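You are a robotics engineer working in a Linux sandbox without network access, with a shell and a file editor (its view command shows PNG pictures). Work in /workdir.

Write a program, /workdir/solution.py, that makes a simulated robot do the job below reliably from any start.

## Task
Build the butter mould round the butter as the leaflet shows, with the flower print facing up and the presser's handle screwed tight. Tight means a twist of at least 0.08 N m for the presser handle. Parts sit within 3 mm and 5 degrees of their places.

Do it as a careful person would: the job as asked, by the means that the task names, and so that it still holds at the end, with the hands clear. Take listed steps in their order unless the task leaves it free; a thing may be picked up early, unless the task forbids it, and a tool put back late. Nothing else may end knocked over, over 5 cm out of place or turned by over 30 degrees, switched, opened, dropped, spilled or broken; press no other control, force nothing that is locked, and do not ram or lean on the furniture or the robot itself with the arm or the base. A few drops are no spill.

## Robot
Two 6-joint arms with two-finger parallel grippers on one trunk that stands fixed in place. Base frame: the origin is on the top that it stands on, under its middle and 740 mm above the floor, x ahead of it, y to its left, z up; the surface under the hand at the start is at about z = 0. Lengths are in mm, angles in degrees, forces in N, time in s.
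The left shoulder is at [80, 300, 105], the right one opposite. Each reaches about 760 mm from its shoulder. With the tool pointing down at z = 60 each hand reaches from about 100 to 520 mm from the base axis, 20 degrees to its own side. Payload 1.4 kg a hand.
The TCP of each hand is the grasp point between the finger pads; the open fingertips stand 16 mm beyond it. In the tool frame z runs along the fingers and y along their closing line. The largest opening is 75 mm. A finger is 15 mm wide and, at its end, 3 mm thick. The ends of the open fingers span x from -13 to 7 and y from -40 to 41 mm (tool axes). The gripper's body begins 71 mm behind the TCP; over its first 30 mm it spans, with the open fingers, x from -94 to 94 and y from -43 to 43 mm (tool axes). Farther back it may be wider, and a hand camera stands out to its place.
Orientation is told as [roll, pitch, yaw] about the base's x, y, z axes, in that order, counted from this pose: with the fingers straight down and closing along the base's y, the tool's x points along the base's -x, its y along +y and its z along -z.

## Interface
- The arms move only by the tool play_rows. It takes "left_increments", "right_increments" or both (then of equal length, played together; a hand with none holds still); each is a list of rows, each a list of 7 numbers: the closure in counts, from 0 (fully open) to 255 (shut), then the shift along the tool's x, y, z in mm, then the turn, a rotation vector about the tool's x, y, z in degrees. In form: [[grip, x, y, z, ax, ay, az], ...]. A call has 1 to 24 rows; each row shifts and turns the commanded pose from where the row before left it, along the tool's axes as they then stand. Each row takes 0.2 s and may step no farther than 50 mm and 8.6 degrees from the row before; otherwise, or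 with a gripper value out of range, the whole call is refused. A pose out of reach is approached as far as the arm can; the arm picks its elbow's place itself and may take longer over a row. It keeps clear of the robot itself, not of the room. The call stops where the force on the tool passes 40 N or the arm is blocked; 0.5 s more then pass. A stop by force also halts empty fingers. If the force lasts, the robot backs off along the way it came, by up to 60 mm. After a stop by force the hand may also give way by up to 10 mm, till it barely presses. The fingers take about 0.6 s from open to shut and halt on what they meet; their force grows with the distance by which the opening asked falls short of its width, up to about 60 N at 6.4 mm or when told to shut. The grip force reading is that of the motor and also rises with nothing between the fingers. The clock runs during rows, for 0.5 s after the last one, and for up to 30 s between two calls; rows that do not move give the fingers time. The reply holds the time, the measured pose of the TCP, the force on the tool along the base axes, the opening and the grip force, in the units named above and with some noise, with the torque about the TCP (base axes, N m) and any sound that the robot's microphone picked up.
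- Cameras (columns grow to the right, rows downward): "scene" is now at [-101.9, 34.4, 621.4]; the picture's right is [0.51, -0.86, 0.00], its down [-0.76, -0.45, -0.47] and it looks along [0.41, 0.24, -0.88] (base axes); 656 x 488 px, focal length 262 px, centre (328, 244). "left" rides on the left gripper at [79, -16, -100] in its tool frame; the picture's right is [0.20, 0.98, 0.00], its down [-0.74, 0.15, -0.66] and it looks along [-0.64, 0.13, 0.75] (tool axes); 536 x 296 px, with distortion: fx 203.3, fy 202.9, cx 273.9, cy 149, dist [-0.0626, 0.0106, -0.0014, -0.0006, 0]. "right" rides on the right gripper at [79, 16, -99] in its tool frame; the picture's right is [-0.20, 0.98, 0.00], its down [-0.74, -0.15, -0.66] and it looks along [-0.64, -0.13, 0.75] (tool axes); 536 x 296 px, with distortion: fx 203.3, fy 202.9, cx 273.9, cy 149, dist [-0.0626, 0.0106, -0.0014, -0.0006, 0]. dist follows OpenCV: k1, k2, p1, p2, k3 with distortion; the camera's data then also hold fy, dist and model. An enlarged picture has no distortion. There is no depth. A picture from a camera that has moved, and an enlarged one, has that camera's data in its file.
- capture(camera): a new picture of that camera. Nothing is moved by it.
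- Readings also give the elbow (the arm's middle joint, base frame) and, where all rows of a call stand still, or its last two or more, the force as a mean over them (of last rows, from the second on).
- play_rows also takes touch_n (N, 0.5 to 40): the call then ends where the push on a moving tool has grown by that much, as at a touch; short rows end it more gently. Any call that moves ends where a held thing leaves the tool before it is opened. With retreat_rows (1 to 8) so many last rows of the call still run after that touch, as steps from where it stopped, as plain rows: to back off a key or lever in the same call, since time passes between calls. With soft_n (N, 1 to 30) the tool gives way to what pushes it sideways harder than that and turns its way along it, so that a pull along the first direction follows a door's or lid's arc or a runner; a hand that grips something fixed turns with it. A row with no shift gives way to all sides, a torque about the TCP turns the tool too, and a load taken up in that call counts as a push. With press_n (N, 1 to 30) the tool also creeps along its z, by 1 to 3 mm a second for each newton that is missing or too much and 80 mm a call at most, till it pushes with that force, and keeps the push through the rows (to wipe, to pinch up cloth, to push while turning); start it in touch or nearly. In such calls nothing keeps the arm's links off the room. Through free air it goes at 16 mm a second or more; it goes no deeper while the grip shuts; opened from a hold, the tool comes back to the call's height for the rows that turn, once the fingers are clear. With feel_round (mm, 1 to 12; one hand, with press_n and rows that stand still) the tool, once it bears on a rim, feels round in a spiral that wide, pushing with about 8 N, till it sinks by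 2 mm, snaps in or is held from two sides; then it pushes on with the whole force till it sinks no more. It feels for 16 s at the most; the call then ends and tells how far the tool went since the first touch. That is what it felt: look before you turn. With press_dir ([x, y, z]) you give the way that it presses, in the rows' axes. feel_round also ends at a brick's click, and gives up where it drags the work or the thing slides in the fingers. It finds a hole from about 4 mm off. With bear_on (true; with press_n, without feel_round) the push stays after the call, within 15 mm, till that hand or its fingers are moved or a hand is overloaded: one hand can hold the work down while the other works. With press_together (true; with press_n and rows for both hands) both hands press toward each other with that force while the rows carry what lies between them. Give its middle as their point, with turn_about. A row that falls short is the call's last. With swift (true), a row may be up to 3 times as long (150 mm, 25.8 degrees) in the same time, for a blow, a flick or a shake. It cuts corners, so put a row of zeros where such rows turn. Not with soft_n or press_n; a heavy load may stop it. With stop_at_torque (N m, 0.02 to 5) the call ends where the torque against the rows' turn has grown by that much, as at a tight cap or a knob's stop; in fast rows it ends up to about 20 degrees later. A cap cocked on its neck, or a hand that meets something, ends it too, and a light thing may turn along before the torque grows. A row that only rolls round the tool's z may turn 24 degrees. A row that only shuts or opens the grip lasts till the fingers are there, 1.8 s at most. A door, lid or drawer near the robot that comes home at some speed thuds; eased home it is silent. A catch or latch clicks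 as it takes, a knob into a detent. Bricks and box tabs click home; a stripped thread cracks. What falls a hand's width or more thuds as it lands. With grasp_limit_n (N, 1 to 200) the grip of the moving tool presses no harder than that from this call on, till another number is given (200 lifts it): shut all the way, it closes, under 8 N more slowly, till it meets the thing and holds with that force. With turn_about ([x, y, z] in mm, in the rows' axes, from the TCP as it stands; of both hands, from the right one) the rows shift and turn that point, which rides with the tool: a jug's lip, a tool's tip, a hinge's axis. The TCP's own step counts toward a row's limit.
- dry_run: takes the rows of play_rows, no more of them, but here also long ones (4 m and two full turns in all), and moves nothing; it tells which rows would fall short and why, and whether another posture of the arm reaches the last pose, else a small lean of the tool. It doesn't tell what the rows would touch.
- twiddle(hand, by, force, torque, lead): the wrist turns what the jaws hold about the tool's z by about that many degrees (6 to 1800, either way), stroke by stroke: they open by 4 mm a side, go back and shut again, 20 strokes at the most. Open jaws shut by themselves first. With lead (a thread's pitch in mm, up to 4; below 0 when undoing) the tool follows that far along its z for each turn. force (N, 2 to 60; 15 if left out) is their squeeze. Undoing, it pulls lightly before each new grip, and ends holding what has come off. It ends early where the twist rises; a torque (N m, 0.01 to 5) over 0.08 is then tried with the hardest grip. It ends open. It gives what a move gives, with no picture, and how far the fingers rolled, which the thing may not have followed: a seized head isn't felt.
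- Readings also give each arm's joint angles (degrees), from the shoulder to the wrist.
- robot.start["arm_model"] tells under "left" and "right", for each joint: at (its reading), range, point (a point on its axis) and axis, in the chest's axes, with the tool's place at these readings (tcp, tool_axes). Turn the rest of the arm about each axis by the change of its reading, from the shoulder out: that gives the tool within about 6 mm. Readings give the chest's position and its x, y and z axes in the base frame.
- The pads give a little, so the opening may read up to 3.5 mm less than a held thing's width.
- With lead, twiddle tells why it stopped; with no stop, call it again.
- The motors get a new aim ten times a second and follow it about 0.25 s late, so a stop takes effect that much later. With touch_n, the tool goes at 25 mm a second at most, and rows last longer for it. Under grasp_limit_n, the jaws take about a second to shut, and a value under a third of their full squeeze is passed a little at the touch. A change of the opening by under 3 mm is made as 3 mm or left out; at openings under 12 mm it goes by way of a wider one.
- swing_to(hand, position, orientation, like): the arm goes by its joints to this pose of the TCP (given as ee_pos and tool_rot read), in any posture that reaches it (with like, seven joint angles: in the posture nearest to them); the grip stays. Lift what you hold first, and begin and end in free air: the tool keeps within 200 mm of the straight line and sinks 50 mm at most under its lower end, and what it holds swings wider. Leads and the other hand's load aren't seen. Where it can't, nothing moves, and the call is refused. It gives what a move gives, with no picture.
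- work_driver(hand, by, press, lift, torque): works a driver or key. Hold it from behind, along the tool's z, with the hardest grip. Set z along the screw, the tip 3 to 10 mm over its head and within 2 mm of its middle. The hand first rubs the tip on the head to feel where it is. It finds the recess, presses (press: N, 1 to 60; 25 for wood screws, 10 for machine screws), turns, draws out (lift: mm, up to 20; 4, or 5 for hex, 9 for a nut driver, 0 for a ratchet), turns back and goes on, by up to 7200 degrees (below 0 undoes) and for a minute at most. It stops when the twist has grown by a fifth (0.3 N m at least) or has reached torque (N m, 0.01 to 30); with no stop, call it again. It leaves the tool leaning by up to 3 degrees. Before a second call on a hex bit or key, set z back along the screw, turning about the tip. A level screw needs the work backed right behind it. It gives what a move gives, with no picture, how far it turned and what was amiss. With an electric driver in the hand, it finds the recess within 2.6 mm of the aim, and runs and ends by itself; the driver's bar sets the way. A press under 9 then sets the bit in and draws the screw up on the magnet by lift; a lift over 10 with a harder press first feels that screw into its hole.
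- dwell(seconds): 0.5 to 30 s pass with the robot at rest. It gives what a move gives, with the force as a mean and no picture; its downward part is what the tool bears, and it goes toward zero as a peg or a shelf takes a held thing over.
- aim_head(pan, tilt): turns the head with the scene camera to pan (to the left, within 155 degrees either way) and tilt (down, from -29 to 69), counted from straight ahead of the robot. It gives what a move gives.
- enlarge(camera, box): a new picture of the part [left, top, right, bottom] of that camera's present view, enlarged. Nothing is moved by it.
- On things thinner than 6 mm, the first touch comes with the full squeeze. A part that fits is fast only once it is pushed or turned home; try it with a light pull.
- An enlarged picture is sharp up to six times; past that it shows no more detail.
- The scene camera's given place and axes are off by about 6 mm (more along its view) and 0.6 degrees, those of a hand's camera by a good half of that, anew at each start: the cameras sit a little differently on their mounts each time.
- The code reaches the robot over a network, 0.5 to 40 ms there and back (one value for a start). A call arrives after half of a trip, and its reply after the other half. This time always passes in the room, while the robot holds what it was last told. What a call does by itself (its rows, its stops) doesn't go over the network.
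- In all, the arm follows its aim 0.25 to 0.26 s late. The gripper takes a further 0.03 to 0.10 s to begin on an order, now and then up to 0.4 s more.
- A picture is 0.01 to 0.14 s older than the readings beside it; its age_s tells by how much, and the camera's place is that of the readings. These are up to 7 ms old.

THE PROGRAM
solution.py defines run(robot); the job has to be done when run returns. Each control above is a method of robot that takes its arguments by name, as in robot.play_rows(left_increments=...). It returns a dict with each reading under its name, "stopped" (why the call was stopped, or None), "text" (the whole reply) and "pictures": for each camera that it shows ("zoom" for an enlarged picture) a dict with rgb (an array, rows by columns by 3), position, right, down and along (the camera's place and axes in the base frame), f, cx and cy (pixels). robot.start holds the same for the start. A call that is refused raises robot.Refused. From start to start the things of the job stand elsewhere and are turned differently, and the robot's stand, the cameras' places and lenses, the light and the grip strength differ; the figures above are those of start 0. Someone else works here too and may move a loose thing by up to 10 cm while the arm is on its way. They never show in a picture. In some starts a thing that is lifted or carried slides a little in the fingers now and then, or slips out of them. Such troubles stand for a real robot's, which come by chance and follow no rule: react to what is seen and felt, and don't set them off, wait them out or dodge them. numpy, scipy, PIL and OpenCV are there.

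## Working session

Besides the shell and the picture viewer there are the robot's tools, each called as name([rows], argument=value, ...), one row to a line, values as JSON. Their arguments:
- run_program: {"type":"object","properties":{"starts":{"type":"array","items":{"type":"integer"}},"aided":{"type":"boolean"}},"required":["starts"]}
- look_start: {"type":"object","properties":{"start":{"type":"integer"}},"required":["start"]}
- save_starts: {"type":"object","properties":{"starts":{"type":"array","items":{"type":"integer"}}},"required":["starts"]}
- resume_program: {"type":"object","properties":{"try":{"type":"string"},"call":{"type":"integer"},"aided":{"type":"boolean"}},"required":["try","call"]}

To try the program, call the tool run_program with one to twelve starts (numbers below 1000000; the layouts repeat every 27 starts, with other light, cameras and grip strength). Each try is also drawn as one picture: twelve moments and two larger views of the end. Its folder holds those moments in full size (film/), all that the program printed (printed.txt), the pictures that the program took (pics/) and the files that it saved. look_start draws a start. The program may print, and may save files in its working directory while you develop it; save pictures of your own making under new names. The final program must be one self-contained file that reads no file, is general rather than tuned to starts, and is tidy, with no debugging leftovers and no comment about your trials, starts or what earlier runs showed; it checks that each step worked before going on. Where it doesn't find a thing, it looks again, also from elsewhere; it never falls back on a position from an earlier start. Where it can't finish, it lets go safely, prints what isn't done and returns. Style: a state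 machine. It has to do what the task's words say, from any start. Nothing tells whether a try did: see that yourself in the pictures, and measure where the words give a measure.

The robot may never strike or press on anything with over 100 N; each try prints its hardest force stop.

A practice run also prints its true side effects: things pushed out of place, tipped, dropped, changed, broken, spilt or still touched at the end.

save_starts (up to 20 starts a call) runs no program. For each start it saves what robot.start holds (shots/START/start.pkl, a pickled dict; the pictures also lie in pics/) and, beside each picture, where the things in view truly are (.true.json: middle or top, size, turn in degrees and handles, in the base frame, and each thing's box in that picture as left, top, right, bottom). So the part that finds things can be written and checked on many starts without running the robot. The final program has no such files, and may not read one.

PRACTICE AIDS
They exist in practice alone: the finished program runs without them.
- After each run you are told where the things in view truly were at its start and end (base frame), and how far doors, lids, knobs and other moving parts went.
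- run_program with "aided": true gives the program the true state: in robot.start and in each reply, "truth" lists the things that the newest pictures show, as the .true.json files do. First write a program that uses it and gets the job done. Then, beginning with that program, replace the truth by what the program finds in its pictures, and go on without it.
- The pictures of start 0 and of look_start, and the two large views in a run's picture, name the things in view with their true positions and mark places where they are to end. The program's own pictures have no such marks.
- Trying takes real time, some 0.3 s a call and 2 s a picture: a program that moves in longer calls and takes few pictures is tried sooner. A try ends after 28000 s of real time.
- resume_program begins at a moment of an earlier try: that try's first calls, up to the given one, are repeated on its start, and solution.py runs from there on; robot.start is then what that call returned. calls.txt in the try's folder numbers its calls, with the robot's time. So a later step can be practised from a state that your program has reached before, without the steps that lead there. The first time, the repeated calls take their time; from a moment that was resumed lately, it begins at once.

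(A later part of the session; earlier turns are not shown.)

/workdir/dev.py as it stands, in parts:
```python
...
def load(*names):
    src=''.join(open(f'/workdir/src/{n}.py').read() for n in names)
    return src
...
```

```bash
cd /workdir && cat src/world.py src/eyes.py src/harness.py
```

```text
# ---------------------------------------------------------------- what is known of arms, cameras and things

Sighting = namedtuple("Sighting", "support amount move surprise H before after")
UNSHARP = spread([0.12, 0.12, 0.12, 0.08, 0.08, 0.08])
SLACK = np.array([1.2, 1.2, 1.2, 0.3, 0.3, 0.3])


def kind_of(name):
    return name.split()[0]


class World:
    """A tree of poses, each in its parent's axes, that one Kalman filter estimates together."""

    def __init__(self, arms, start):
        self.arms, self.value, self.parent, self.slot = arms, {}, {}, {}
        self.cov = np.zeros((0, 0))
        self.seen_at = {side: arm.q for side, arm in arms.items()}
        self.put("head", np.eye(4), spread(np.zeros(6)))
        self.put("scene camera", np.eye(4), spread([4, 4, 8, 0.45, 0.45, 0.45]), "head")
        for side in arms:
            lens = inv(tool_pose(start, side)) @ camera_pose(start["pictures"][side])
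            self.put(side + " stand", np.eye(4), spread([1.5, 1.5, 1.5, 0.2, 0.2, 0.1], pose(None, MOUNT[side])))
            self.put(side + " joints", np.zeros(6), spread([1.5, 1.5, 1.5, 2, 2, 2]), side + " stand")
            self.put(side, np.eye(4), spread(SLACK), side + " joints")
            self.put(side + " camera", lens, spread([2, 2, 2, 0.3, 0.3, 0.3]), side)

    def put(self, name, value, cov, parent=None):
        if name not in self.slot:
            self.slot[name] = slice(len(self.cov), len(self.cov) + 6)
            self.cov = np.pad(self.cov, (0, 6))
        at = self.slot[name]
        self.cov[at], self.cov[:, at] = 0, 0
        self.cov[at, at], self.value[name], self.parent[name] = cov, value, parent

    def loosen(self, name, cov):
        self.cov[self.slot[name], self.slot[name]] += cov

    def forget(self, name):
        for child in self.children(name):
            self.forget(child)
        self.value.pop(name, None)

    def children(self, name):
        return [n for n in self.value if self.parent[n] == name]

    def things(self):
        return [n for n in self.value if kind_of(n) in BULK]

    def drift(self, side):
        """The part of an arm's error that its joint offsets miss changes as the arm moves."""
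        travel = np.linalg.norm(self.arms[side].q - self.seen_at[side])
        if travel > 0.15:
            kept, at = np.exp(-travel / 90 - 0.02), self.slot[side]
            self.value[side] = twist(untwist(self.value[side]) * kept)
            self.cov[at] *= kept
            self.cov[:, at] *= kept
            self.loosen(side, spread(SLACK) * (1 - kept ** 2))
            self.seen_at[side] = self.arms[side].q

    def local(self, name):
        if name.endswith("joints"):
            return forward(kind_of(name), self.arms[kind_of(name)].q + self.value[name])
        if name in self.arms:
            self.drift(name)
        return self.value[name]

    def pose(self, name):
        return np.eye(4) if name is None else self.pose(self.parent[name]) @ self.local(name)

    def leverage(self, name):
        """How a small change of each estimate moves this frame, in its own axes."""
        if name is None:
            return np.zeros((6, len(self.cov)))
        back, own = inv(self.local(name)), np.eye(6)
        if name.endswith("joints"):
            side = kind_of(name)
            own = np.array([untwist(back @ T) * 100 for T in forward(side, self.arms[side].q + self.value[name] + own / 100)]).T
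        H = adjoint(back) @ self.leverage(self.parent[name])
        H[:, self.slot[name]] += own
        return H

    def joints_for(self, side, T):
        """The joint readings at which the tool truly has this pose, or these."""
        return inverse(side, inv(self.value[side + " stand"]) @ T @ inv(self.local(side))) - self.value[side + " joints"]

    def tool_at(self, side, q):
        return self.value[side + " stand"] @ forward(side, q + self.value[side + " joints"]) @ self.local(side)

    def shape(self, name, whole=False):
        if name in self.arms:
            return make_hand(self.arms[name].reading("opening"))
        riders = [self.shape(n, True).moved(self.value[n]) for n in self.children(name) if whole]
        return Shape.joined([SHAPES[kind_of(name)], *riders])

    def surroundings(self, view, leaving):
        """All that may hide a thing in this view or lie behind it."""
        names = [n for n in [*self.things(), *self.arms] if n not in leaving]
        shapes = [self.shape(n).moved(self.pose(n)) for n in names]
        if view.camera == "scene camera":
            shapes += [limbs(side, arm.q) for side, arm in self.arms.items()]
        return Shape.joined(shapes)

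    def sight(self, view, name, tries=3, whole=False):
        """Fit a thing to a picture, without believing it yet."""
        view.T, T = self.pose(view.camera), self.pose(name)
        H = self.leverage(name) - adjoint(inv(T) @ view.T) @ self.leverage(view.camera)
        before = H @ self.cov @ H.T + UNSHARP
        others = self.surroundings(view, [name, *(self.children(name) if whole else [])])
        found = fit(self.shape(name, whole), T, before, [view], others, tries)
        move = untwist(inv(T) @ found.T)
        return Sighting(found.support, found.amount, move, move @ np.linalg.solve(before, move), H, before, found.cov)

    def believe(self, s):
        gain = np.linalg.solve(s.before, s.H @ self.cov).T
        self.cov -= gain @ (s.before - s.after) @ gain.T
        self.cov = (self.cov + self.cov.T) / 2
        change = gain @ s.move
        for name, value in self.value.items():
            step = change[self.slot[name]]
            self.value[name] = value + step if name.endswith("joints") else value @ twist(step)


def limbs(side, q):
    upper, fore, link, tool = frames(side, q)
    bars = [(upper, (-50, 50, -50, 50, -110, UPPER + 45)), (fore, (-75, 40, -45, 45, 0, FORE + 35)),
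            (link, (-45, 45, -45, 45, -30, LINK + 35)), (tool, (-80, 0, -40, 40, -260, -85))]
    return Shape.joined([Shape().solid(box_planes(box), "hand").moved(T) for T, box in bars])


# ---------------------------------------------------------------- looking

LOOSE = ["leaflet", "crock", "bowl", "base", "rack", "butter", "saucer", "plate", "presser", "yoke 1", "yoke 2", "handle"]
SCENERY = {"leaflet": 0.3, "crock": 0.3, "bowl": 0.25, "saucer": 0.6}


class Eyes:
    """Takes pictures and brings the world up to date with them."""

    def __init__(self, robot, world):
        self.robot, self.world = robot, world
        self.lens = {camera: View(picture) for camera, picture in robot.start["pictures"].items()}
        self.mount = {side: world.value[side + " camera"] for side in world.arms}
        self.table = None

    def snap(self, camera, at=None, span=None):
        """A picture; given a place, one enlarged to show about that many mm round it."""
        if at is None:
            reply = self.robot.capture(camera=camera)
        else:
            lens = self.lens[camera]
            lens.T = self.world.pose(camera + " camera")
            depth = max((at - lens.T[:3, 3]) @ lens.T[:3, 2], 50.0)
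            half = lens.size / 2 * np.clip(span * lens.f / depth / lens.size[1], 1 / 6, 0.9)
            middle = np.clip(lens.project(at), half, lens.size - half)
            reply = self.robot.enlarge(camera=camera, box=np.r_[middle - half, middle + half].round().tolist())
        view = View(reply["pictures"][camera if at is None else "zoom"])
        if camera == "scene":
            self.world.value["head"] = view.T
        else:
            self.world.arms[camera].q = inverse(camera, view.T @ inv(self.mount[camera]))
        view.camera = camera + " camera"
        view.T = self.world.pose(view.camera)
        return view

    def middle(self, name):
        return apply(self.world.pose(name), [0, 0, BULK[kind_of(name)][2] / 2])

    def note(self, view, name, tries=0, whole=False, least=0.45):
        """Believe a thing's fit if it is good and about where it was expected."""
        s = self.world.sight(view, name, tries, whole)
        good = s.support > least and s.amount > 8 and s.surprise < 30
        trace(" note", name, s.support, int(s.amount), s.surprise, s.move, good)
        if good:
            self.world.believe(s)
        return good

    def take_in(self, view, wanted):
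        """Fit what stands in a hand's view, the largest first; look round for the wanted thing if it has moved."""
        world = self.world
        wanted = wanted if world.parent[wanted] != "rack" else "rack"
        names = [n for n in LOOSE if n in world.value and world.parent[n] is None and n not in SCENERY
                 and (n == wanted or self.faces(view, n))]
        missed = [n for n in names if not self.note(view, n, 3, True)]
        if wanted not in missed or self.note(view, wanted, 3, True):
            return True
        return self.search(view, wanted, world.pose(wanted)[:3, 3], 150)

    def faces(self, view, name):
        offset = apply(inv(view.T), self.middle(name))
        return 50 < offset[2] < 500 and view.covers(view.project(self.middle(name)), 15)

    def bare(self, points):
        """Whether the head saw nothing but table at these points."""
        return lookup(self.table.maps["table"], self.table.project(points)[None]).mean() > 0.93

    def stand(self, name, T, doubt=(8, 8, 7)):
        """Suppose a thing at rest on the table."""
        kind, (x, y, yaw) = kind_of(name), doubt
        rest = {"handle": LYING, "butter": shift(z=2)}.get(kind, np.eye(4))
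        height, lean = {"handle": (0.7, 2.0), "butter": (2.0, 0.3)}.get(kind, (0.2, 0.1))
        self.world.put(name, T @ rest, spread([x, y, height, lean, lean, yaw], inv(rest)))

    def holed(self, view, name):
        """Whether a plate shows the dark pin holes of the print plate."""
        def brightness(points):
            return lookup(view.colour, view.project(apply(self.world.pose(name), points))[None])[0, :, 0]
        z = BULK[name][2]
        holes = [np.median(brightness(np.c_[circle(x, 0, 2, 6), np.full(6, z)])) for x in (-42, 42)]
        return min(holes) < 0.68 * np.median(brightness(grid([-48, -42, 42, 48], [-12, 12], [z])))

    def identify(self, view, name, T):
        """Try a thing at a place that its colour suggests; keep it there if its edges bear that out."""
        kind, world = kind_of(name), self.world
        kept = world.value.copy(), world.parent.copy(), world.cov.copy()
        trials = []
        for yaw in {"rack": (0, 180), "handle": range(0, 360, 45)}.get(kind, (0,)):
            self.stand(name, T @ turn("z", yaw), (5, 5, 15) if kind == "handle" else (8, 8, 7))
            s = world.sight(view, name, 1 if kind == "handle" else 3, True)
            trials.append((s.support * np.sqrt(s.amount), yaw, s))
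        _, yaw, s = max(trials, key=lambda trial: trial[0])
        self.stand(name, T @ turn("z", yaw), (5, 5, 15) if kind == "handle" else (8, 8, 7))
        size = np.sum(BULK[kind]) * view.f / np.linalg.norm(self.middle(name) - view.T[:3, 3])
        good = s.support > 0.4 and s.amount > 0.15 * size and s.surprise < 40
        if good:
            world.believe(s)
            view.T = world.pose(view.camera)
            good = kind not in ("plate", "presser") or self.holed(view, name) == (kind == "plate")
        trace("identify", name, T[:2, 3], s.support, s.amount / size, s.surprise, good)
        if not good:
            world.value, world.parent = kept[:2]
            world.cov = np.pad(kept[2], (0, len(world.cov) - len(kept[2])))
        return good

    def search(self, view, name, around=None, reach=0.0):
        """Find a thing anywhere on the table in this view, or within reach of a place."""
        kind, world = kind_of(name), self.world
        leaving = [name, *world.children(name)]
        known = [apply(world.pose(n), corners(kind_of(n))) for n in world.things()
                 if n not in leaving and (kind_of(n), kind) != ("saucer", "butter")]
        if not hasattr(view, "maps"):
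            view.maps = colour_maps(view)
        for score, T in spot(kind, view, view.maps, cover(view, known), 4, around, reach):
            if kind in SCENERY:
                trace("scenery", name, score, T[:2, 3], yaw_of(T))
                if score > SCENERY[kind]:
                    self.stand(name, T)
                return score > SCENERY[kind]
            close = self.snap("scene", T[:3, 3] + 20 * UP, 2.2 * BULK[kind][0] + 90) if view.camera == "scene camera" else view
            if score > 0.3 and self.identify(close, name, T):
                return True
        return False

    def survey(self):
        """Look over the table with the head for all that is not known yet."""
        world = self.world
        view = self.snap("scene")
        view.maps = colour_maps(view)
        for name in LOOSE:
            if name in world.value:
                continue
            if name == "rack":
                for board, T in IN_RACK.items():
                    world.put(board, T, spread([2, 0.6, 0.2, 1, 0.1, 0.3]), "rack")
            if not self.search(view, name):
                world.forget(name)
        self.table = view


# ================================================================ development harness
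import pickle, os, time, traceback
np.set_printoptions(precision=2, suppress=True, linewidth=200)
LOG = open("log.txt", "w")
os.makedirs("ov", exist_ok=True); os.makedirs("ck", exist_ok=True)
class Counted:
    def __init__(s, robot, n=0): s._r, s.n, s.t = robot, n, 0
    def __getattr__(s, k):
        v = getattr(s._r, k)
        if k in ("start", "Refused"): return v
        def call(**kw):
            s.n += 1; r = v(**kw); s.t = r.get("time_s", s.t)
            if r.get("stopped"): trace("STOPPED", k, r["stopped"])
            snd = r.get("sound") or r.get("sounds")
            if snd: trace("SOUND", snd)
            elif any(w in r.get("text", "") for w in ("hear", "sound", "thud", "click", "crack")): trace("TEXT", r["text"][-300:])
            return r
        return call
ROBOT = None
def trace(*a):
    print(f"{ROBOT.n:4d} {ROBOT.t:5.0f}", *[f"{x:.2f}" if isinstance(x, (float, np.floating)) else x for x in a], file=LOG, flush=True)
def show(job, view, label):
    w = job.world; view.T = w.pose(view.camera); k = 1.5
    im = cv2.resize(view.rgb, None, fx=k, fy=k, interpolation=cv2.INTER_CUBIC)
    names = [n for n in w.things() if n not in SCENERY and np.linalg.norm(w.pose(n)[:3, 3] - view.T[:3, 3]) < (450 if view.camera != "scene camera" else 2000)]
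    for n in names + ([kind_of(view.camera)] if label == "fingers" else []):
        s = Samples(w.shape(n), w.pose(n), view, w.surroundings(view, [n]), 7.0)
        if not len(s.edge): continue
        off, tr = s.offsets(w.pose(n), 2.5)
        for p, o, t in zip(s.pixels, off, tr):
            c = (0, 255, 0) if abs(o) < 0.8 and t > .3 else ((0, 200, 255) if t > .3 else (255, 0, 255))
            cv2.circle(im, tuple(np.round(((p + .5) * k - .5) * 16).astype(int).tolist()), 14, c, -1, cv2.LINE_AA, 4)
    cv2.putText(im, f"{ROBOT.n} {label}", (4, 16), 0, 0.55, (255, 255, 0), 2)
    cv2.imwrite(f"ov/{ROBOT.n:04d}.jpg", im[..., ::-1], [cv2.IMWRITE_JPEG_QUALITY, 88])
class Saver(pickle.Pickler):
    def persistent_id(s, o):
        if o is ROBOT: return "ROBOT"
        if isinstance(o, type) and globals().get(o.__name__) is o: return o.__name__
class Loader(pickle.Unpickler):
    def persistent_load(s, k): return globals()[k]
def mark(job, state):
    trace("==", state.__name__, job.leg.name if job.leg else "")
    for v in [job.eyes.table, *job.eyes.lens.values()]:
        if v is not None: v.slopes = {}
    if job.eyes.table is not None: job.eyes.table.maps = {"table": job.eyes.table.maps["table"]}; job.eyes.table.colour = None
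    for v in job.eyes.lens.values(): v.colour = v.rgb = None
    for a in job.arms.values(): a.reply = {k: v for k, v in a.reply.items() if k != "pictures"}
    if state.__name__ in CHECKPOINTS:
        with open(f"ck/{ROBOT.n:04d}.pkl", "wb") as f: Saver(f).dump((job, state.__name__, ROBOT.n))
CHECKPOINTS = ("choose", "insert", "push", "screw", "check", "grasp")
def run(robot):
    global ROBOT
    ROBOT = Counted(robot); t0 = time.time()
    try:
        if RESUME:
            job, state, ROBOT.n = Loader(open(RESUME, "rb")).load()
            job.run(getattr(job, ENTER or state))
        else:
            job = Job(ROBOT); job.run(job.wake)
    except Exception:
        trace(traceback.format_exc()); print(traceback.format_exc()[-600:])
    trace("END real", time.time() - t0, "cpu", time.process_time())
```

```bash
cd /workdir && grep -v ' note ' runs/009_start9/log.txt | awk '$1+0>=85' | cut -c1-220 | head -70; ls runs/009_start9 runs/009_start9/ck; cat runs/009_start9/printed.txt | tail -20
```

```text
  86   101 CHECK butter [-0.21 -0.3  -0.39  0.49 -0.43 -0.62]
  86   101 == choose butter
  86   101 LEG side 2 right side A lean 0.00 [75. -0. 72.] 0.36 [ 378.15 -217.84   17.34]
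  86   101 == approach side 2
  87   104 travel right [ 70.6    9.48  82.78  80.92   0.43 -62.05] 2
  90   111 == grasp side 2
  90   111 travel right [ 70.14  11.6   93.57  70.81   1.01 -62.8 ] 2
  96   117 grasp [ 0.13 -0.39  0.03  0.02  0.07  0.18] 11.50 54.80
  97   119 == carry side 2
  97   119 travel right [ 21.11   9.46  91.75  75.3    0.79 105.  ] 6
 101   131 == insert side 2
 104   133 watch True [-0.49  6.61 17.9   0.34  0.13 -0.2 ] in hand [ 0.03 -0.14 -0.5  -0.03 -0.16  0.1 ]
 105   134   fk  [ 0.55 -1.56 14.37 -0.1   0.06  0.06] [-0.02  0.04 -0.56 -0.3  -0.45 -0.25]
 107   134 watch True [ 0.68 -1.51 14.12 -0.11  0.04  0.1 ] in hand [-0.07 -0.19 -0.33 -0.06 -0.15  0.12]
 108   136   fk  [ 0.46  0.2  10.84  0.1   0.17  0.07] [-0.17 -0.72  0.58 -0.51 -0.36 -0.35]
 110   136 watch True [ 0.35 -0.17 10.75  0.08  0.12  0.09] in hand [-0.11 -0.19 -0.31 -0.06 -0.17  0.13]
 110   136 == push side 2
 111   138 pushed [-0.06 -0.24  0.68 -0.06 -0.03 -0.04] [0.1, 0.5, 0.2]
 114   139 watch True [-0.4  -0.56  0.44 -0.09 -0.01 -0.02] in hand [-0.12 -0.2  -0.28 -0.06 -0.17  0.14]
 114   139 == release side 2
 117   143 == check side 2
 119   143 CHECK side 2 [ 0.03 -0.58  0.48 -0.34 -0.11 -0.04]
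 119   143 == choose side 2
 119   143 LEG side 1 right side B lean -5.00 [75.87  0.   72.46] 0.42 [ 442.43 -216.35   17.3 ]
 119   143 == approach side 1
 120   145 travel right [50.36 12.75 79.89 82.51  5.88 97.71] 2
 122   147 == grasp side 1
 122   147 travel right [50.62 11.83 94.36 68.62  5.96 97.84] 2
 128   152 grasp [-0.33 -0.79  0.38 -0.01 -0.17  0.02] 11.50 54.60
 129   154 == carry side 1
 129   154 travel right [-6.97 30.97 63.41 82.6   5.88 76.95] 6
 131   159 == insert side 1
 134   160 watch True [-1.37  4.01 14.64 -0.44 -0.5   0.22] in hand [-1.09 -0.17  0.15 -0.08 -0.38 -0.06]
 135   162   fk  [ 1.3   0.32 11.78 -0.43 -0.45 -0.07] [-0.35 -1.67  0.56 -0.35  1.32 -0.62]
 137   162 watch True [ 1.47  0.32 11.55 -0.45 -0.5  -0.02] in hand [-1.21 -0.21  0.29 -0.09 -0.39 -0.04]
 138   163   fk  [ 2.33 -0.35  9.37 -0.44 -0.48 -0.06] [-0.28 -1.88  0.96 -0.76  1.35 -0.58]
 140   163 watch True [ 2.31 -0.28  9.25 -0.38 -0.48 -0.03] in hand [-1.28 -0.23  0.36 -0.11 -0.37 -0.03]
 140   163 == push side 1
 141   166 pushed [ 2.79  0.52  6.65  0.51 -0.65  0.16] [3.3, 0.2, 3.9]
 142   170 wiggled [ 2.98  0.66  6.    0.69 -0.43 -0.17] [-4.7, 1.8, -2.0]
 143   174 wiggled [ 0.28 -0.43  2.45  0.04  0.11 -0.05] [-3.6, 0.9, -1.1]
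 146   175 watch True [ 0.02  0.1   0.11 -0.08  0.14  0.02] in hand [-1.27 -0.23  0.36 -0.1  -0.36 -0.03]
 146   175 == release side 1
 149   179 == check side 1
 151   179 CHECK side 1 [0.16 0.14 0.28 0.13 0.05 0.07]
 151   179 == choose side 1
 151   179 LEG end 1 right end B lean 15.00 [-2.59  0.   74.14] 0.35 [ 410.98 -278.19   25.34]
 151   179 == approach end 1
 152   180 travel right [ 85.13  12.09  80.27  72.5   11.12 -46.55] 2
 155   188 == grasp end 1
 155   188 travel right [ 85.25  11.32  94.19  59.    11.27 -46.53] 2
 161   193 grasp [ 1.18  0.76  0.24  0.07 -0.15 -0.37] 10.60 55.20
 162   194 == carry end 1
 162   194 travel right [   3.66  -32.55  139.71   15.24    1.52 -182.53] none
 162   194 SETBACK no way to the mould
 162   194 == give_up end 1
 162   194 END real 264.28 cpu 20.91
runs/009_start9:
calls.txt
ck
film
film.png
log.txt
ov
pics
printed.txt
solution.py

runs/009_start9/ck:
0025.pkl
0028.pkl
0037.pkl
0046.pkl
0053.pkl
0055.pkl
0059.pkl
0069.pkl
0078.pkl
0084.pkl
0086.pkl
0090.pkl
0101.pkl
0110.pkl
0117.pkl
0119.pkl
0122.pkl
0131.pkl
0140.pkl
0149.pkl
0151.pkl
0155.pkl
Not done: no way to the mould
```

```bash
cd /workdir && python3 - <<'E'
import json,glob
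for s in (0,3,9,13,17,22):
    f=sorted(glob.glob(f'shots/{s}/pics/*scene*.true.json'))
    d=json.load(open(f[0]))
    if s==9: print(json.dumps(d)[:2500])
    L=d if isinstance(d,list) else d.get('things',d)
    print(s,[(t['name'],(t.get('middle') or t.get('top'))[2]) for t in L])
E
cat src/vision.py
```

```text
# ---------------------------------------------------------------- fitting shapes to pictures

class View:
    """An undistorted picture and the pose of its camera."""

    def __init__(self, picture, T=None):
        rgb = np.ascontiguousarray(picture["rgb"])
        self.f, self.centre = picture["f"], np.array([picture["cx"], picture["cy"]]) - 0.5
        self.size = np.array(rgb.shape[1::-1])
        if picture.get("dist") is not None:
            lens = np.array([[self.f, 0, self.centre[0]], [0, picture["fy"], self.centre[1]], [0, 0, 1]])
            ideal = lens.copy()
            ideal[1, 1] = self.f
            rgb = cv2.undistort(rgb, lens, np.array(picture["dist"], float), None, ideal)
        self.rgb = rgb
        self.T = camera_pose(picture) if T is None else T
        self.colour = tint_of(rgb)
        self.slopes = {}

    def project(self, points):
        p = apply(inv(self.T), points)
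        return self.centre + self.f * p[..., :2] / np.maximum(p[..., 2:], 1.0)

    def rays(self, pixels):
        return np.c_[(pixels - self.centre) / self.f, np.ones(len(pixels))] @ self.T[:3, :3].T

    def covers(self, pixels, border=3):
        return ((pixels > border) & (pixels < self.size - 1 - border)).all(-1)

    def gradient(self, blur, pixels, normals):
        """The change of colour across the picture along the normals, scaled to a step's height."""
        if blur not in self.slopes:
            soft = cv2.GaussianBlur(self.colour, (0, 0), blur) * np.float32(2.5 * np.hypot(blur, 1.0) / 8)
            self.slopes[blur] = cv2.Sobel(soft, -1, 1, 0), cv2.Sobel(soft, -1, 0, 1)
        gx, gy = (lookup(g, pixels) for g in self.slopes[blur])
        return gx * normals[:, None, :1].astype(np.float32) + gy * normals[:, None, 1:].astype(np.float32)


def camera_pose(picture):
    axes = np.c_[picture["right"], picture["down"], picture["along"]]
    return pose(Rotation.from_matrix(axes).as_matrix(), picture["position"])


def lookup(image, pixels):
    pixels = pixels.astype(np.float32)
    return cv2.remap(image, pixels[..., 0], pixels[..., 1], cv2.INTER_LINEAR, borderMode=cv2.BORDER_CONSTANT)


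def adjoint(T):
    """Carries a small motion (mm, degrees) from the axes of T into the axes that T is given in."""
    R, p = T[:3, :3], T[:3, 3]
    return np.block([[R, np.radians(np.cross(p, R.T).T)], [np.zeros((3, 3)), R]])


def spread(sigmas, T=np.eye(4)):
    """The covariance of independent errors that act along and about the axes of T."""
    A = adjoint(T) * np.asarray(sigmas, float)
    return A @ A.T


class Samples:
    """Points on the edges of a shape that a view shows, with the step in colour to expect across each."""

    def __init__(self, shape, T, view, others, spacing):
        self.view = view
        placed = shape.moved(T)
        eye = view.T[:3, 3]
        a, b, n1, n2 = placed.edges.transpose(1, 0, 2)
        front1, front2 = ((eye - a) * n1).sum(1) > 0, ((eye - a) * n2).sum(1) > 0
        shown = (front1 != front2) | (placed.creased & front1)
        length = np.linalg.norm(b - a, axis=1)
        depth = np.maximum(np.linalg.norm((a + b) / 2 - eye, axis=1), 40.0)
        count = np.where(shown, np.ceil(length * view.f / depth / spacing), 0).astype(int)
        edge = np.repeat(np.arange(len(a)), count)
        along = (np.arange(len(edge)) - np.repeat(np.cumsum(count) - count, count) + 0.5) / count[edge]
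        way = (b - a)[edge] / length[edge, None]
        points = a[edge] + way * (along * length[edge])[:, None]
        pixels = view.project(points)
        tangent = (view.project(points + 0.1 * way) - pixels) * 10
        stretch = np.linalg.norm(tangent, axis=1) + 1e-9
        normals = np.c_[tangent[:, 1], -tangent[:, 0]] / stretch[:, None]
        weight = np.minimum(stretch * length[edge] / count[edge] / spacing, 1.5)
        keep = view.covers(pixels) & ((points - eye) @ view.T[:3, 2] > 20)
        edge, points, pixels, normals, weight = (v[keep] for v in (edge, points, pixels, normals, weight))
        keep = np.zeros(len(edge), bool)
        step = np.zeros((len(edge), 3))
        if len(edge):
            scene = Shape.joined([placed, others])
            distance = (points - eye) @ view.T[:3, 2]
            clear = (n1 + n2)[edge] * 0.35
            keep = scene.cast(eye, points + clear - eye)[0] > 0.995
            (reach1, tint1), (reach2, tint2) = (scene.cast(eye, view.rays(pixels + s * normals)) for s in (2.0, -2.0))
            for s in (3.5, -3.5):
                keep &= others.cast(eye, view.rays(pixels + s * normals))[0] > distance - 3
            step = np.where(placed.contrast[edge].any(1)[:, None], placed.contrast[edge], tint1 - tint2)
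            weight = weight * np.where(np.linalg.norm(step, axis=1) > 15, 1.0, 0.5)
        self.edge, self.pixels, self.normals, self.weight = (v[keep] for v in (edge, pixels, normals, weight))
        self.points = apply(inv(T), points[keep])
        height = np.linalg.norm(step[keep], axis=1)
        self.signed = height > 15
        self.step = (step[keep] / np.maximum(height, 1)[:, None]).astype(np.float32)

    def response(self, pixels, blur):
        """How much each place looks like the sample's edge, in steps of colour."""
        g = self.view.gradient(blur, pixels, self.normals)
        size = np.sqrt((g * g).sum(2))
        agree = (g * self.step[:, None]).sum(2)
        return np.where(self.signed[:, None], np.clip(1.5 * agree, 0, size), size)

    def motion(self, T):
        """Pixels per mm and per degree that the samples move with the shape."""
        here = self.view.project(apply(T, self.points))
        return np.stack([(self.view.project(apply(T @ twist(d), self.points)) - here) * 100 for d in np.eye(6) / 100], -1)

    def offsets(self, T, reach):
        """The distance along each normal to the edge in the picture, and how far to trust it."""
        way = np.arange(-reach - 1, reach + 1.01, 0.5)
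        here = self.view.project(apply(T, self.points))
        line = here[:, None] + self.normals[:, None] * way[None, :, None]
        side = (self.normals[:, ::-1] * [1.3, -1.3])[:, None]
        profile = sum(self.response(line + k * side, 0.8) for k in (-1, 0, 1)) / 3
        mid, before, after = profile[:, 1:-1], profile[:, :-2], profile[:, 2:]
        merit = (mid >= before) * (mid > after) * mid / (mid + 25) * np.exp(-0.5 * (way[1:-1] / (0.7 * reach)) ** 2)
        rows, best = np.arange(len(here)), merit.argmax(1)
        m, b, a = mid[rows, best], before[rows, best], after[rows, best]
        offset = way[best + 1] + 0.25 * (a - b) / np.maximum(2 * m - a - b, 1e-6)
        trust = np.where(merit[rows, best] > 0, m * m / (m * m + 15.0 ** 2), 0)
        return np.where(trust > 0, offset, 0), trust


Fit = namedtuple("Fit", "T cov support amount")


def refine(shape, T, prior, cov, views, others, reaches):
    """Draw the shape's edges onto those in the pictures, held by what was known before."""
    known = np.linalg.inv(cov + 1e-8 * np.eye(6))
    info, support, amount = known, 0.0, 0.0
    for reach in reaches:
        sets = [s for s in (Samples(shape, T, v, others, 7.0) for v in views) if len(s.edge)]
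        if not sets:
            return Fit(T, cov, 0.0, 0.0)
        J = np.concatenate([(s.motion(T) * s.normals[:, :, None]).sum(1) for s in sets])
        weight = np.concatenate([s.weight for s in sets])
        for _ in range(2):
            offset, trust = (np.concatenate(v) for v in zip(*(s.offsets(T, reach) for s in sets)))
            away, move = untwist(inv(prior) @ T), np.zeros(6)
            for scale in np.array([0.6, 0.4, 0.3, 0.25]) * reach:
                w = weight * trust / (1 + ((offset - J @ move) / scale) ** 2) ** 2 / (0.7 + 0.2 * reach) ** 2
                info = known + J.T @ (w[:, None] * J)
                move = np.linalg.solve(info, J.T @ (w * offset) - known @ away)
            T = T @ twist(move)
        amount = weight.sum()
        support = (weight * trust * np.exp(-0.5 * ((offset - J @ move) / 1.2) ** 2)).sum() / amount
    return Fit(T, np.linalg.inv(info), support, amount)


def guesses(shape, T, cov, view, others, most):
    """The likeliest poses on a grid along the three ways in which the picture is least sure."""
    s = Samples(shape, T, view, others, 7.0)
    if len(s.edge) > 160:
        s = Samples(shape, T, view, others, 7.0 * len(s.edge) / 160)
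    if len(s.edge) < 8:
        return [T]
    root = np.linalg.cholesky(cov + 1e-8 * np.eye(6))
    motion = s.motion(T) @ root
    _, size, ways = np.linalg.svd(motion.reshape(-1, 6) / np.sqrt(len(s.edge)), full_matrices=False)
    blur = float(np.clip(np.round((125 * size[:3].prod() / 6000) ** (1 / 3) / 1.5), 1.5, 6))
    axes = [np.linspace(-2.8, 2.8, 2 * min(int(2.8 * v / (1.5 * blur)) + 1, 20) + 1) for v in size[:3]]
    grid = np.stack(np.meshgrid(*axes, indexing="ij"), -1).reshape(-1, 3)
    grid = grid[np.linalg.norm(grid, axis=1) < 3.2]
    moves = grid @ ways[:3]
    r = s.response(s.pixels[:, None] + (motion @ moves.T).transpose(0, 2, 1), blur)
    score = s.weight @ (r / (r + 30)) / s.weight.sum() - 0.004 * (grid ** 2).sum(1)
    found, top = [], score.max()
    while len(found) < most and score.max() > 0.8 * top - 0.01:
        best = score.argmax()
        found.append(T @ twist(root @ moves[best]))
        score[np.linalg.norm((grid - grid[best]) * size[:3], axis=1) < 4 * blur] = -1
    return found


def fit(shape, T, cov, views, others=Shape(), tries=3):
    """The pose of a shape that is near T, with covariance cov in its own axes."""
    starts = guesses(shape, T, cov, views[0], others, tries) if tries else [T]
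    rough = [refine(shape, start, T, cov, views[:1], others, (9, 5, 3) if tries else (4,)) for start in starts]
    best = max(rough, key=lambda f: f.support * np.sqrt(f.amount))
    return refine(shape, best.T, T, cov, views, others, (4, 2.5))Traceback (most recent call last):
  File "<stdin>", line 7, in <module>
TypeError: 'NoneType' object is not subscriptable
```

```bash
cd /workdir && cat src/kin.py src/find.py; cat build.py; nproc; free -g
```

```text
import numpy as np
from scipy.spatial.transform import Rotation

UP = np.array([0.0, 0.0, 1.0])


def pose(rot=None, pos=(0, 0, 0)):
    T = np.eye(4)
    if rot is not None:
        T[:3, :3] = rot
    T[:3, 3] = pos
    return T


def shift(x=0.0, y=0.0, z=0.0):
    return pose(None, (x, y, z))


def turn(axis, degrees):
    c, s = np.cos(np.radians(degrees)), np.sin(np.radians(degrees))
    i, j = {"x": (1, 2), "y": (2, 0), "z": (0, 1)}[axis]
    T = np.zeros(np.shape(degrees) + (4, 4)) + np.eye(4)
    T[..., i, i], T[..., i, j], T[..., j, i], T[..., j, j] = c, -s, s, c
    return T


def flat(x, y, yaw, z=0.0):
    return shift(x, y, z) @ turn("z", yaw)


def inv(T):
    return pose(T[:3, :3].T, -T[:3, :3].T @ T[:3, 3])


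def apply(T, points):
    points = np.asarray(points, float)
    if T.ndim == 2:
        return points @ T[:3, :3].T + T[:3, 3]
    return points @ np.swapaxes(T[..., :3, :3], -1, -2) + T[..., None, :3, 3]


def rotvec(T):
    return np.degrees(Rotation.from_matrix(T[:3, :3]).as_rotvec())


def twist(v):
    return pose(Rotation.from_rotvec(np.radians(v[3:6])).as_matrix(), v[:3])


def untwist(T):
    return np.r_[T[:3, 3], rotvec(T)]


def yaw_of(T):
    return np.degrees(np.arctan2(T[1, 0], T[0, 0]))


def wrap(angle, period=360.0):
    return (angle + period / 2) % period - period / 2


def blend(A, B, t):
    return A @ twist(untwist(inv(A) @ B) * t)


DOWN = turn("y", 180)
MOUNT = {"left": np.array([60.0, 300.0, 105.0]), "right": np.array([60.0, -300.0, 105.0])}
SHOULDER, UPPER, FORE, BEND, LINK = 20.0, 264.0, 252.24, 13.76, 74.0
CRANK = np.array([44.0, 0.0, 166.3])
LOW = np.array([-140.0, -88.0, 22.0, -88.0, -80.0, -118.0])
HIGH = np.array([140.0, 118.0, 165.0, 88.0, 80.0, 118.0])


def frames(side, q):
    """Frames of upper arm, forearm, wrist link and tool, for one or many sets of joint angles."""
    q = np.moveaxis(np.asarray(q, float), -1, 0)
    upper = pose(None, MOUNT[side]) @ turn("z", q[0]) @ shift(SHOULDER) @ turn("y", q[1])
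    fore = upper @ shift(z=UPPER) @ turn("y", q[2] - BEND)
    link = fore @ shift(z=FORE) @ turn("y", q[3] + BEND)
    tool = link @ shift(z=LINK) @ turn("x", -q[4]) @ turn("z", q[5]) @ shift(*CRANK)
    return upper, fore, link, tool


def forward(side, q):
    return frames(side, q)[-1]


def inverse(side, T):
    """Joint angles for one or many tool poses; beyond the arm's length the elbow comes out past its stop."""
    R = T[..., :3, :3]
    w = T[..., :3, 3] - R @ CRANK - MOUNT[side]
    heading = np.arctan2(w[..., 1], w[..., 0])
    R = turn("z", -np.degrees(heading))[..., :3, :3] @ R
    swing = np.arcsin(np.clip(R[..., 1, 2], -1, 1))
    pitch = np.arctan2(R[..., 0, 2], R[..., 2, 2]) % (2 * np.pi)
    r = np.hypot(w[..., 0], w[..., 1]) - SHOULDER - LINK * np.sin(pitch)
    z = w[..., 2] - LINK * np.cos(pitch)
    c = np.clip((r * r + z * z - UPPER ** 2 - FORE ** 2) / (2 * UPPER * FORE), -1, 1)
    elbow = np.arccos(c)
    lift = np.arctan2(r, z) - np.arctan2(FORE * np.sin(elbow), UPPER + FORE * c)
    normal = R[..., 0, :] * np.cos(pitch)[..., None] - R[..., 2, :] * np.sin(pitch)[..., None]
    roll = np.arctan2(-normal[..., 1], normal[..., 0])
    q = np.degrees(np.stack([heading, lift, elbow, pitch - lift - elbow, swing, roll], -1))
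    return q + [0, 0, BEND, -BEND, 0, 0]


def leeway(q):
    """Degrees to the nearest end of a joint's useful range."""
    return np.minimum(q - LOW, HIGH - q).min(-1)


def tool_pose(reply, side):
    rot = Rotation.from_euler("xyz", reply[side + "_tool_rot"], degrees=True).as_matrix()
    return pose(rot @ DOWN[:3, :3], reply[side + "_ee_pos"])


# ---------------------------------------------------------------- spotting things by their colour

def grid(xs, ys, zs):
    return np.stack(np.meshgrid(xs, ys, zs, indexing="ij"), -1).reshape(-1, 3).astype(float)


def colour_maps(view):
    """How much each pixel looks like each material, judged against the colour of the table."""
    logs = np.log(cv2.GaussianBlur(view.rgb.astype(np.float32), (0, 0), 0.7) + 8)
    pixels = view.project(grid(np.arange(50, 560, 10), np.arange(-600, 600, 10), [0]))
    seen = lookup(logs, pixels[view.covers(pixels)][None])[0] if view.covers(pixels).sum() > 50 else logs[::8, ::8].reshape(-1, 3)
    plain = seen.mean(1) + 2 * (seen[:, 0] - seen[:, 2])
    logs -= np.median(seen[plain <= np.percentile(plain, 70)], 0)
    bright, red = logs.mean(2), logs[..., 0] - logs[..., 2]
    green = logs[..., 1] - (logs[..., 0] + logs[..., 2]) / 2

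    def over(value, limit, width):
        return np.clip(0.5 + (value - limit) / width, 0, 1)

    warm, light = over(red, 0.25, 0.2), over(bright, 0.5, 0.3)
    yellow = warm * over(green, 0.12, 0.06) * over(bright, 0.3, 0.3)
    return {"table": (1 - warm) * (1 - light), "wood": warm * (1 - yellow), "yellow": yellow,
            "pale": warm * over(bright, 0.4, 0.3) * (1 - yellow), "dark": warm * (1 - light),
            "white": (1 - warm) * light, "light": over(bright, 0.35, 0.3), "clay": warm * (1 - over(green, 0.0, 0.08))}


Outline = namedtuple("Outline", "colour inside foot top normals yaws step")


def boxy(colour, x, y, z, step, inside=None):
    """Points within a box of these half widths and height, and points just clear of its lower and upper rim."""
    u, v = np.linspace(-0.85, 0.85, 6), np.linspace(-0.7, 0.7, 3)
    normals = np.array([(0, s, 0) for s in (-1, 1) for _ in u] + [(s, 0, 0) for s in (-1, 1) for _ in v], float)
    rim = np.r_[grid(u * x, [-y], [0]), grid(u * x, [y], [0]), grid([-x, x], v * y, [0])] + normals * (4 + step / 2)
    if inside is None:
        inside = grid(u * x, v * y, [0.1 * z, 0.9 * z])
    return Outline(colour, inside, rim, rim + z * UP, normals, np.arange(0, 180, min(np.degrees(step / x), 15)), step)


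def potty(colour, foot, top, z):
    ring = np.c_[circle(0, 0, 1), np.zeros(16)]
    inside = np.r_[ring * 0.9 * foot, ring * 0.9 * top + z * UP, ring * 0.45 * (foot + top) + z / 2 * UP]
    return Outline(colour, inside, ring * (foot + 15), ring * (top + 15) + z * UP, ring, [0], 10)


def sheet():
    face = grid(np.linspace(-195, 195, 9), [0], [8, 20, 120, 240])
    face[:, 1] = 96 - 0.51 * face[:, 2]
    rim = np.r_[grid(np.linspace(-195, 195, 9), [110], [0]), grid([-228, 228], [94, 85], [8])]
    return Outline("white", face, rim, rim, 0 * rim, np.arange(45, 136, 3), 12)


OUTLINES = {
    "leaflet": sheet(), "crock": potty("clay", 80, 100, 193), "bowl": potty("light", 80, 150, 85),
    "base": boxy("wood", 130, 70, 25, 12), "rack": boxy("wood", 97, 58, 80, 12),
    "butter": boxy("yellow", 52, 23.5, 48, 7), "saucer": boxy("white", 75, 45, 10, 9),
    "plate": boxy("pale", 54, 25, 12, 7), "presser": boxy("pale", 54, 25, 15, 7),
    "side": boxy("wood", 100, 6, 76, 8), "end": boxy("wood", 29, 6, 68, 6),
    "yoke": boxy("dark", 51, 7, 42, 5, np.r_[grid(np.linspace(-45, 45, 8), [0], [27, 38]), grid([-45, 45], [0], [6, 16])]),
    "handle": boxy("dark", 24, 16, 32, 5, grid([-18, -6, 6, 18], [-9, 0, 9], [17])),
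}


def spot(kind, view, maps, hidden, most, around=None, reach=0.0):
    """The likeliest places of a thing on the table, with scores; pixels that known things cover count for little."""
    o = OUTLINES[kind]
    own, free = maps[o.colour] * (1 - hidden), np.maximum(maps["table"], 0.8 * hidden)
    if kind == "crock":
        free = 1 - own
    own = np.maximum(own, 0.35 * hidden)
    places = grid(np.arange(-40, 780, o.step), np.arange(-900, 900, o.step), [0])
    if around is not None:
        places = places[np.linalg.norm(places[:, :2] - around[:2], axis=1) < reach]
    pixels = view.project(places + o.inside[:, 2].mean() * UP)
    places = places[view.covers(pixels) & (cv2.blur(own, (7, 7))[tuple(np.clip(pixels, 0, view.size - 1).astype(int).T[::-1])] > 0.4)]
    if not len(places):
        return []

    def scores(places, yaw):
        R = turn("z", yaw)[:3, :3]
        facing = (view.T[:3, 3] - places) @ (o.normals @ R.T).T > (o.foot * o.normals).sum(1)
        rim = places[:, None] + np.where(facing[..., None], o.foot @ R.T, o.top @ R.T)
        within = lookup(own, view.project(places[:, None] + o.inside @ R.T)).mean(1)
        return within * within * lookup(free, view.project(rim)).mean(1)

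    table = np.array([np.concatenate([scores(part, yaw) for part in np.array_split(places, len(places) // 8000 + 1)])
                      for yaw in o.yaws])
    found = []
    while len(found) < most and table.max() > 0.12:
        k, i = np.unravel_index(table.argmax(), table.shape)
        found.append((float(table[k, i]), flat(*places[i, :2], o.yaws[k])))
        table[:, np.linalg.norm(places - places[i], axis=1) < 3 * o.step] = 0
    return found


def cover(view, corners, grow=1):
    """A mask of the pixels within the hulls of these sets of points."""
    mask = np.zeros(view.rgb.shape[:2], np.float32)
    for points in corners:
        if (apply(inv(view.T), points)[:, 2] > 5).all():
            hull = cv2.convexHull(np.clip(view.project(points), -3000, 3000).round().astype(np.int32))
            cv2.fillConvexPoly(mask, hull, 1.0)
    return cv2.dilate(mask, np.ones((2 * grow + 1,) * 2, np.uint8))
import sys,re,os
# build.py final | dev [checkpoint [state [extra.py]]]
src=''.join(open(f'/workdir/src/{n}.py').read() for n in 'head kin shape vision find parts arm world eyes plan job'.split())
a=sys.argv[1:]+[None]*4
if a[0]=='final':
    src=''.join(l for l in src.splitlines(True) if not re.match(r'\s*(trace|show|mark)\(',l))
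else:
    src+=open('/workdir/src/harness.py').read()+f"RESUME={a[1] and a[1]!='-' and os.path.abspath(a[1])!r}\nENTER={(a[2] if a[2]!='-' else None)!r}\n"+(open(a[3]).read() if a[3] else '')
open('/workdir/solution.py','w').write(src); compile(src,'solution.py','exec'); print(len(src.splitlines()),'lines')
2
               total        used        free      shared  buff/cache   available
Mem:               3           0           3           0           0           3
Swap:              0           0           0
```

```bash
cd /workdir && python3 - <<'E'
import json,glob
f=sorted(glob.glob(f'shots/9/pics/*scene*.true.json'))
d=json.load(open(f[0])); print(json.dumps(d)[:1800])
E
cat src/shape.py
```

```text
{"time_s": 0.0, "things": [{"name": "butter mould base", "centre": [420.0, -217.0, 18.0], "size": [260.0, 140.0, 35.0], "yaw": -89.0, "tilt": 0, "foot_top_z": [0.0, 35.0], "box": [279, 170, 369, 227]}, {"name": "flower print plate", "centre": [280.0, -700.0, 6.0], "size": [108.0, 50.0, 12.0], "yaw": 57.0, "tilt": 0, "foot_top_z": [0.0, 12.0], "box": [451, 181, 486, 199]}, {"name": "chilled butter block", "centre": [233.0, -198.0, 24.0], "size": [104.0, 47.0, 48.0], "yaw": -69.0, "tilt": 0, "foot_top_z": [0.0, 48.0], "box": [322, 224, 359, 261]}, {"name": "grooved side board", "centre": [200.0, 59.0, 46.0], "size": [200.0, 12.0, 76.0], "yaw": -52.0, "tilt": 0, "foot_top_z": [8.0, 84.0], "box": [219, 242, 281, 318]}, {"name": "end board", "centre": [156.0, -35.0, 42.0], "size": [11.0, 58.0, 68.0], "yaw": 38.0, "tilt": 0, "foot_top_z": [8.0, 76.0], "box": [284, 267, 303, 297]}, {"name": "clamping yoke", "centre": [418.0, 142.0, 21.0], "size": [14.0, 102.0, 42.0], "yaw": -174.0, "tilt": 0, "foot_top_z": [0.0, 42.0], "box": [191, 217, 231, 240]}, {"name": "grooved side board",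 "centre": [163.0, 31.0, 46.0], "size": [200.0, 12.0, 76.0], "yaw": -52.0, "tilt": 0, "foot_top_z": [8.0, 84.0], "box": [234, 250, 294, 328]}, {"name": "end board", "centre": [98.0, 40.0, 42.0], "size": [11.0, 58.0, 68.0], "yaw": 38.0, "tilt": 0, "foot_top_z": [8.0, 76.0], "box": [259, 298, 282, 328]}, {"name": "clamping yoke", "centre": [316.0, 124.0, 21.0], "size": [14.0, 102.0, 42.0], "yaw": -6.0, "tilt": 0, "foot_top_z": [0.0, 42.0], "box": [202, 245, 244, 264]}, {"name": "presser plate", "centre": [177.0, -556.0, 15.0], "size": [108.0, 50.0, 29.0], "yaw": -69.0, "tilt": 0, "foot_top_z": [0.0, 29.0], "box": [435, 210, 469, 240]}, {"name": "presser handle", "centre": [390.0, -689.0, 17.0], "size": [3


# ---------------------------------------------------------------- shapes

COLOURS = {"table": (78, 80, 92), "hand": (62, 64, 76), "base": (182, 125, 88), "pale": (222, 180, 132),
           "dark": (120, 76, 58), "butter": (232, 220, 125), "brass": (150, 112, 30), "white": (220, 220, 228),
           "hollow": (72, 48, 34)}
COLOUR_AXES = np.array([[0.33, 0.45, 0.22], [0.6, 0.0, -0.6], [-0.45, 0.9, -0.45]], np.float32)


def tint_of(rgb):
    """Brightness, and two measures of hue that a shadow hardly changes."""
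    tint = np.asarray(rgb, np.float32) @ COLOUR_AXES.T
    tint[..., 1:] *= 170 / (tint[..., :1] + 30)
    return tint


TINT = {name: tint_of(rgb) for name, rgb in COLOURS.items()}


def box_planes(b):
    """Six planes (normal, offset) of the box x0, x1, y0, y1, z0, z1."""
    normals = np.repeat(np.eye(3), 2, axis=0) * np.tile([-1, 1], 3)[:, None]
    return np.c_[normals, np.asarray(b, float) * np.tile([-1, 1], 3)]


def prism_planes(bottom, top):
    """Six planes of a convex solid between two quadrilaterals."""
    bottom, top = np.array(bottom, float), np.array(top, float)
    corners = np.r_[bottom, top]
    faces = [bottom, top] + [corners[[i, (i + 1) % 4, (i + 1) % 4 + 4, i + 4]] for i in range(4)]
    planes = []
    for face in faces:
        n = np.cross(face[2] - face[0], face[3] - face[1])
        n *= np.sign(n @ (face.mean(0) - corners.mean(0))) / np.linalg.norm(n)
        planes.append([*n, (face @ n).mean()])
    return np.array(planes)


class Shape:
    """Convex solids that hide what lies behind them, and the edges that a camera may see."""

    def __init__(self):
        self.planes, self.tints = np.zeros((0, 6, 4)), np.zeros((0, 3))
        self.edges = np.zeros((0, 4, 3))
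        self.creased, self.contrast = np.zeros(0, bool), np.zeros((0, 3))
        self.hollows = np.zeros((0, 6, 4))

    def solid(self, planes, colour):
        self.planes = np.r_[self.planes, [planes]]
        self.tints = np.r_[self.tints, [TINT[colour]]]
        return self

    def lines(self, edges, creased=True, contrast=(0, 0, 0)):
        """Each edge is its two ends and the normals of the two faces that meet in it."""
        edges = np.array(edges, float).reshape(-1, 4, 3)
        self.edges = np.r_[self.edges, edges]
        self.creased = np.r_[self.creased, np.broadcast_to(creased, len(edges))]
        self.contrast = np.r_[self.contrast, np.broadcast_to(contrast, (len(edges), 3))]
        return self

    def block(self, colour, box, cuts=(), hollows=(), bevel=0.2):
        """A box less some other boxes; the hollows among those lie in shadow."""
        cuts = [*cuts, *hollows]
        grid = [np.unique(np.clip([b[2 * a + k] for b in [box, *cuts] for k in (0, 1)], box[2 * a], box[2 * a + 1]))
                for a in range(3)]
        mid = np.stack(np.meshgrid(*[(g[1:] + g[:-1]) / 2 for g in grid], indexing="ij"), -1)
        full = np.ones(mid.shape[:3], bool)
        for c in cuts:
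            full &= ~((mid > c[0::2]) & (mid < c[1::2])).all(-1)
        left = full.copy()
        while left.any():
            lo = np.argwhere(left)[0]
            hi = lo + 1
            for a in range(3):
                while hi[a] < full.shape[a] and full[tuple(map(slice, lo, hi + np.eye(3, dtype=int)[a]))].all():
                    hi[a] += 1
            left[tuple(map(slice, lo, hi))] = False
            self.solid(box_planes([grid[a][k] for a in range(3) for k in (lo[a], hi[a])]), colour)
        padded = np.pad(full, 1)
        for a in range(3):
            b, c = (a + 1) % 3, (a + 2) % 3
            cells = padded.transpose(a, b, c)
            for j, k in np.ndindex(len(grid[b]), len(grid[c])):
                round_edge = cells[:, j:j + 2, k:k + 2].reshape(-1, 4)
                kind = np.where(round_edge.sum(1) == 1, round_edge.argmax(1), -1)
                changes = np.flatnonzero(np.diff(kind))
                for i0, i1 in zip(changes, changes[1:]):
                    if kind[i1] >= 0:
                        edge = np.zeros((4, 3))
                        edge[2, b], edge[3, c] = 1 - 2 * (kind[i1] // 2), 1 - 2 * (kind[i1] % 2)
                        edge[:2, a], edge[:2, b], edge[:2, c] = grid[a][[i0, i1]], grid[b][j], grid[c][k]
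                        edge[:2] -= bevel * (edge[2] + edge[3])
                        self.lines(edge)
        for h in hollows:
            self.hollows = np.r_[self.hollows, [box_planes(np.array(h) + np.tile([-0.1, 0.1], 3))]]
        return self

    def rounded(self, colour, box, radius):
        """A box whose edges are rounded off, so that only its outline is sharp."""
        core = Shape().block(colour, np.array(box) + np.tile([radius, -radius], 3), bevel=0)
        for a, b, n1, n2 in core.edges:
            arc = [np.cos(t) * n1 + np.sin(t) * n2 for t in np.linspace(0, np.pi / 2, 9)]
            self.lines([[a + radius * arc[k], b + radius * arc[k], arc[k - 1], arc[k + 1]] for k in (1, 3, 5, 7)], False)
        return self.solid(box_planes(np.array(box) + np.tile([0.3, -0.3], 3) * radius), colour)

    def lathe(self, colour, profile, at=(0, 0), facets=24):
        """A body turned about z, from (radius, height) points that run upward."""
        profile = np.array(profile, float)
        step = np.diff(profile, axis=0)
        slope = np.c_[step[:, 1], -step[:, 0]] / np.linalg.norm(step, axis=1)[:, None]
        slope = np.r_[[[0, -1]], slope, [[0, 1]]]

        def spun(v, k, origin=(0, 0)):
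            a = 2 * np.pi * k / facets
            return [origin[0] + v[0] * np.cos(a), origin[1] + v[0] * np.sin(a), v[1]]

        rings = [[spun(p, k, at), spun(p, k + 1, at), spun(slope[i], k + 0.5), spun(slope[i + 1], k + 0.5)]
                 for i, p in enumerate(profile) for k in range(facets) if slope[i, 1] < slope[i + 1, 1]]
        ribs = [[spun(profile[i], k, at), spun(profile[i + 1], k, at), spun(slope[i + 1], k - 0.5),
                 spun(slope[i + 1], k + 0.5)] for i in range(len(step)) for k in range(facets)]
        self.lines(rings + ribs, False)
        for (r0, z0), (r1, z1) in zip(profile, profile[1:]):
            for phase in (0, 1, 2):
                ends = [[spun((1.03 * r, z), facets * (k + phase / 3) / 4, at) for k in range(4)]
                        for r, z in ((r0, z0), (r1, z1))]
                self.solid(prism_planes(*ends), colour)
        return self

    def prism(self, colour, bottom, top, outlined=True):
        """A convex solid between two quadrilaterals, of which only the flanks' outline is looked for."""
        planes = prism_planes(bottom, top)
        if outlined:
            self.lines([[bottom[i], top[i], planes[2 + i, :3], planes[2 + (i - 1) % 4, :3]] for i in range(4)], False)
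        return self.solid(planes, colour)

    def marking(self, outline, z, inside, outside):
        """A patch of another colour on an upward face; its outline runs anticlockwise."""
        points = np.c_[outline, np.full(len(outline), z)]
        return self.lines([[a, b, UP, UP] for a, b in zip(points, np.roll(points, -1, 0))],
                          True, TINT[inside] - TINT[outside])

    def moved(self, T):
        out = Shape()
        out.__dict__.update(self.__dict__)
        for name in ("planes", "hollows"):
            normals = getattr(self, name)[..., :3] @ T[:3, :3].T
            setattr(out, name, np.concatenate([normals, (getattr(self, name)[..., 3] + normals @ T[:3, 3])[..., None]], -1))
        out.edges = self.edges @ T[:3, :3].T
        out.edges[:, :2] += T[:3, 3]
        return out

    @staticmethod
    def joined(shapes):
        out = Shape()
        for name, empty in list(out.__dict__.items()):
            setattr(out, name, np.concatenate([empty] + [getattr(s, name) for s in shapes]))
        return out

    def cast(self, origin, rays):
        """For each ray: how many of its lengths to the first solid, and the colour to expect there."""
        if not len(self.planes):
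            return np.full(len(rays), np.inf), np.tile(TINT["table"], (len(rays), 1))
        normals = self.planes[..., :3]
        rate = (rays @ normals.reshape(-1, 3).T).reshape(len(rays), -1, 6)
        rate[rate == 0] = 1e-12
        t = (self.planes[..., 3] - normals @ origin) / rate
        enter = np.where(rate < 0, t, -np.inf).max(2)
        leave = np.where(rate > 0, t, np.inf).min(2)
        enter[(enter > leave) | (enter < 0)] = np.inf
        first, reach = enter.argmin(1), enter.min(1)
        tint = np.where(np.isfinite(reach)[:, None], self.tints[first], TINT["table"])
        spots = origin + rays * np.minimum(reach, 1e3)[:, None]
        for h in self.hollows:
            tint[(spots @ h[:, :3].T < h[:, 3]).all(1)] = TINT["hollow"]
        return reach, tint


def circle(x, y, radius, corners=16):
    a = np.arange(corners) * 2 * np.pi / corners
    return np.c_[x + radius * np.cos(a), y + radius * np.sin(a)]
```

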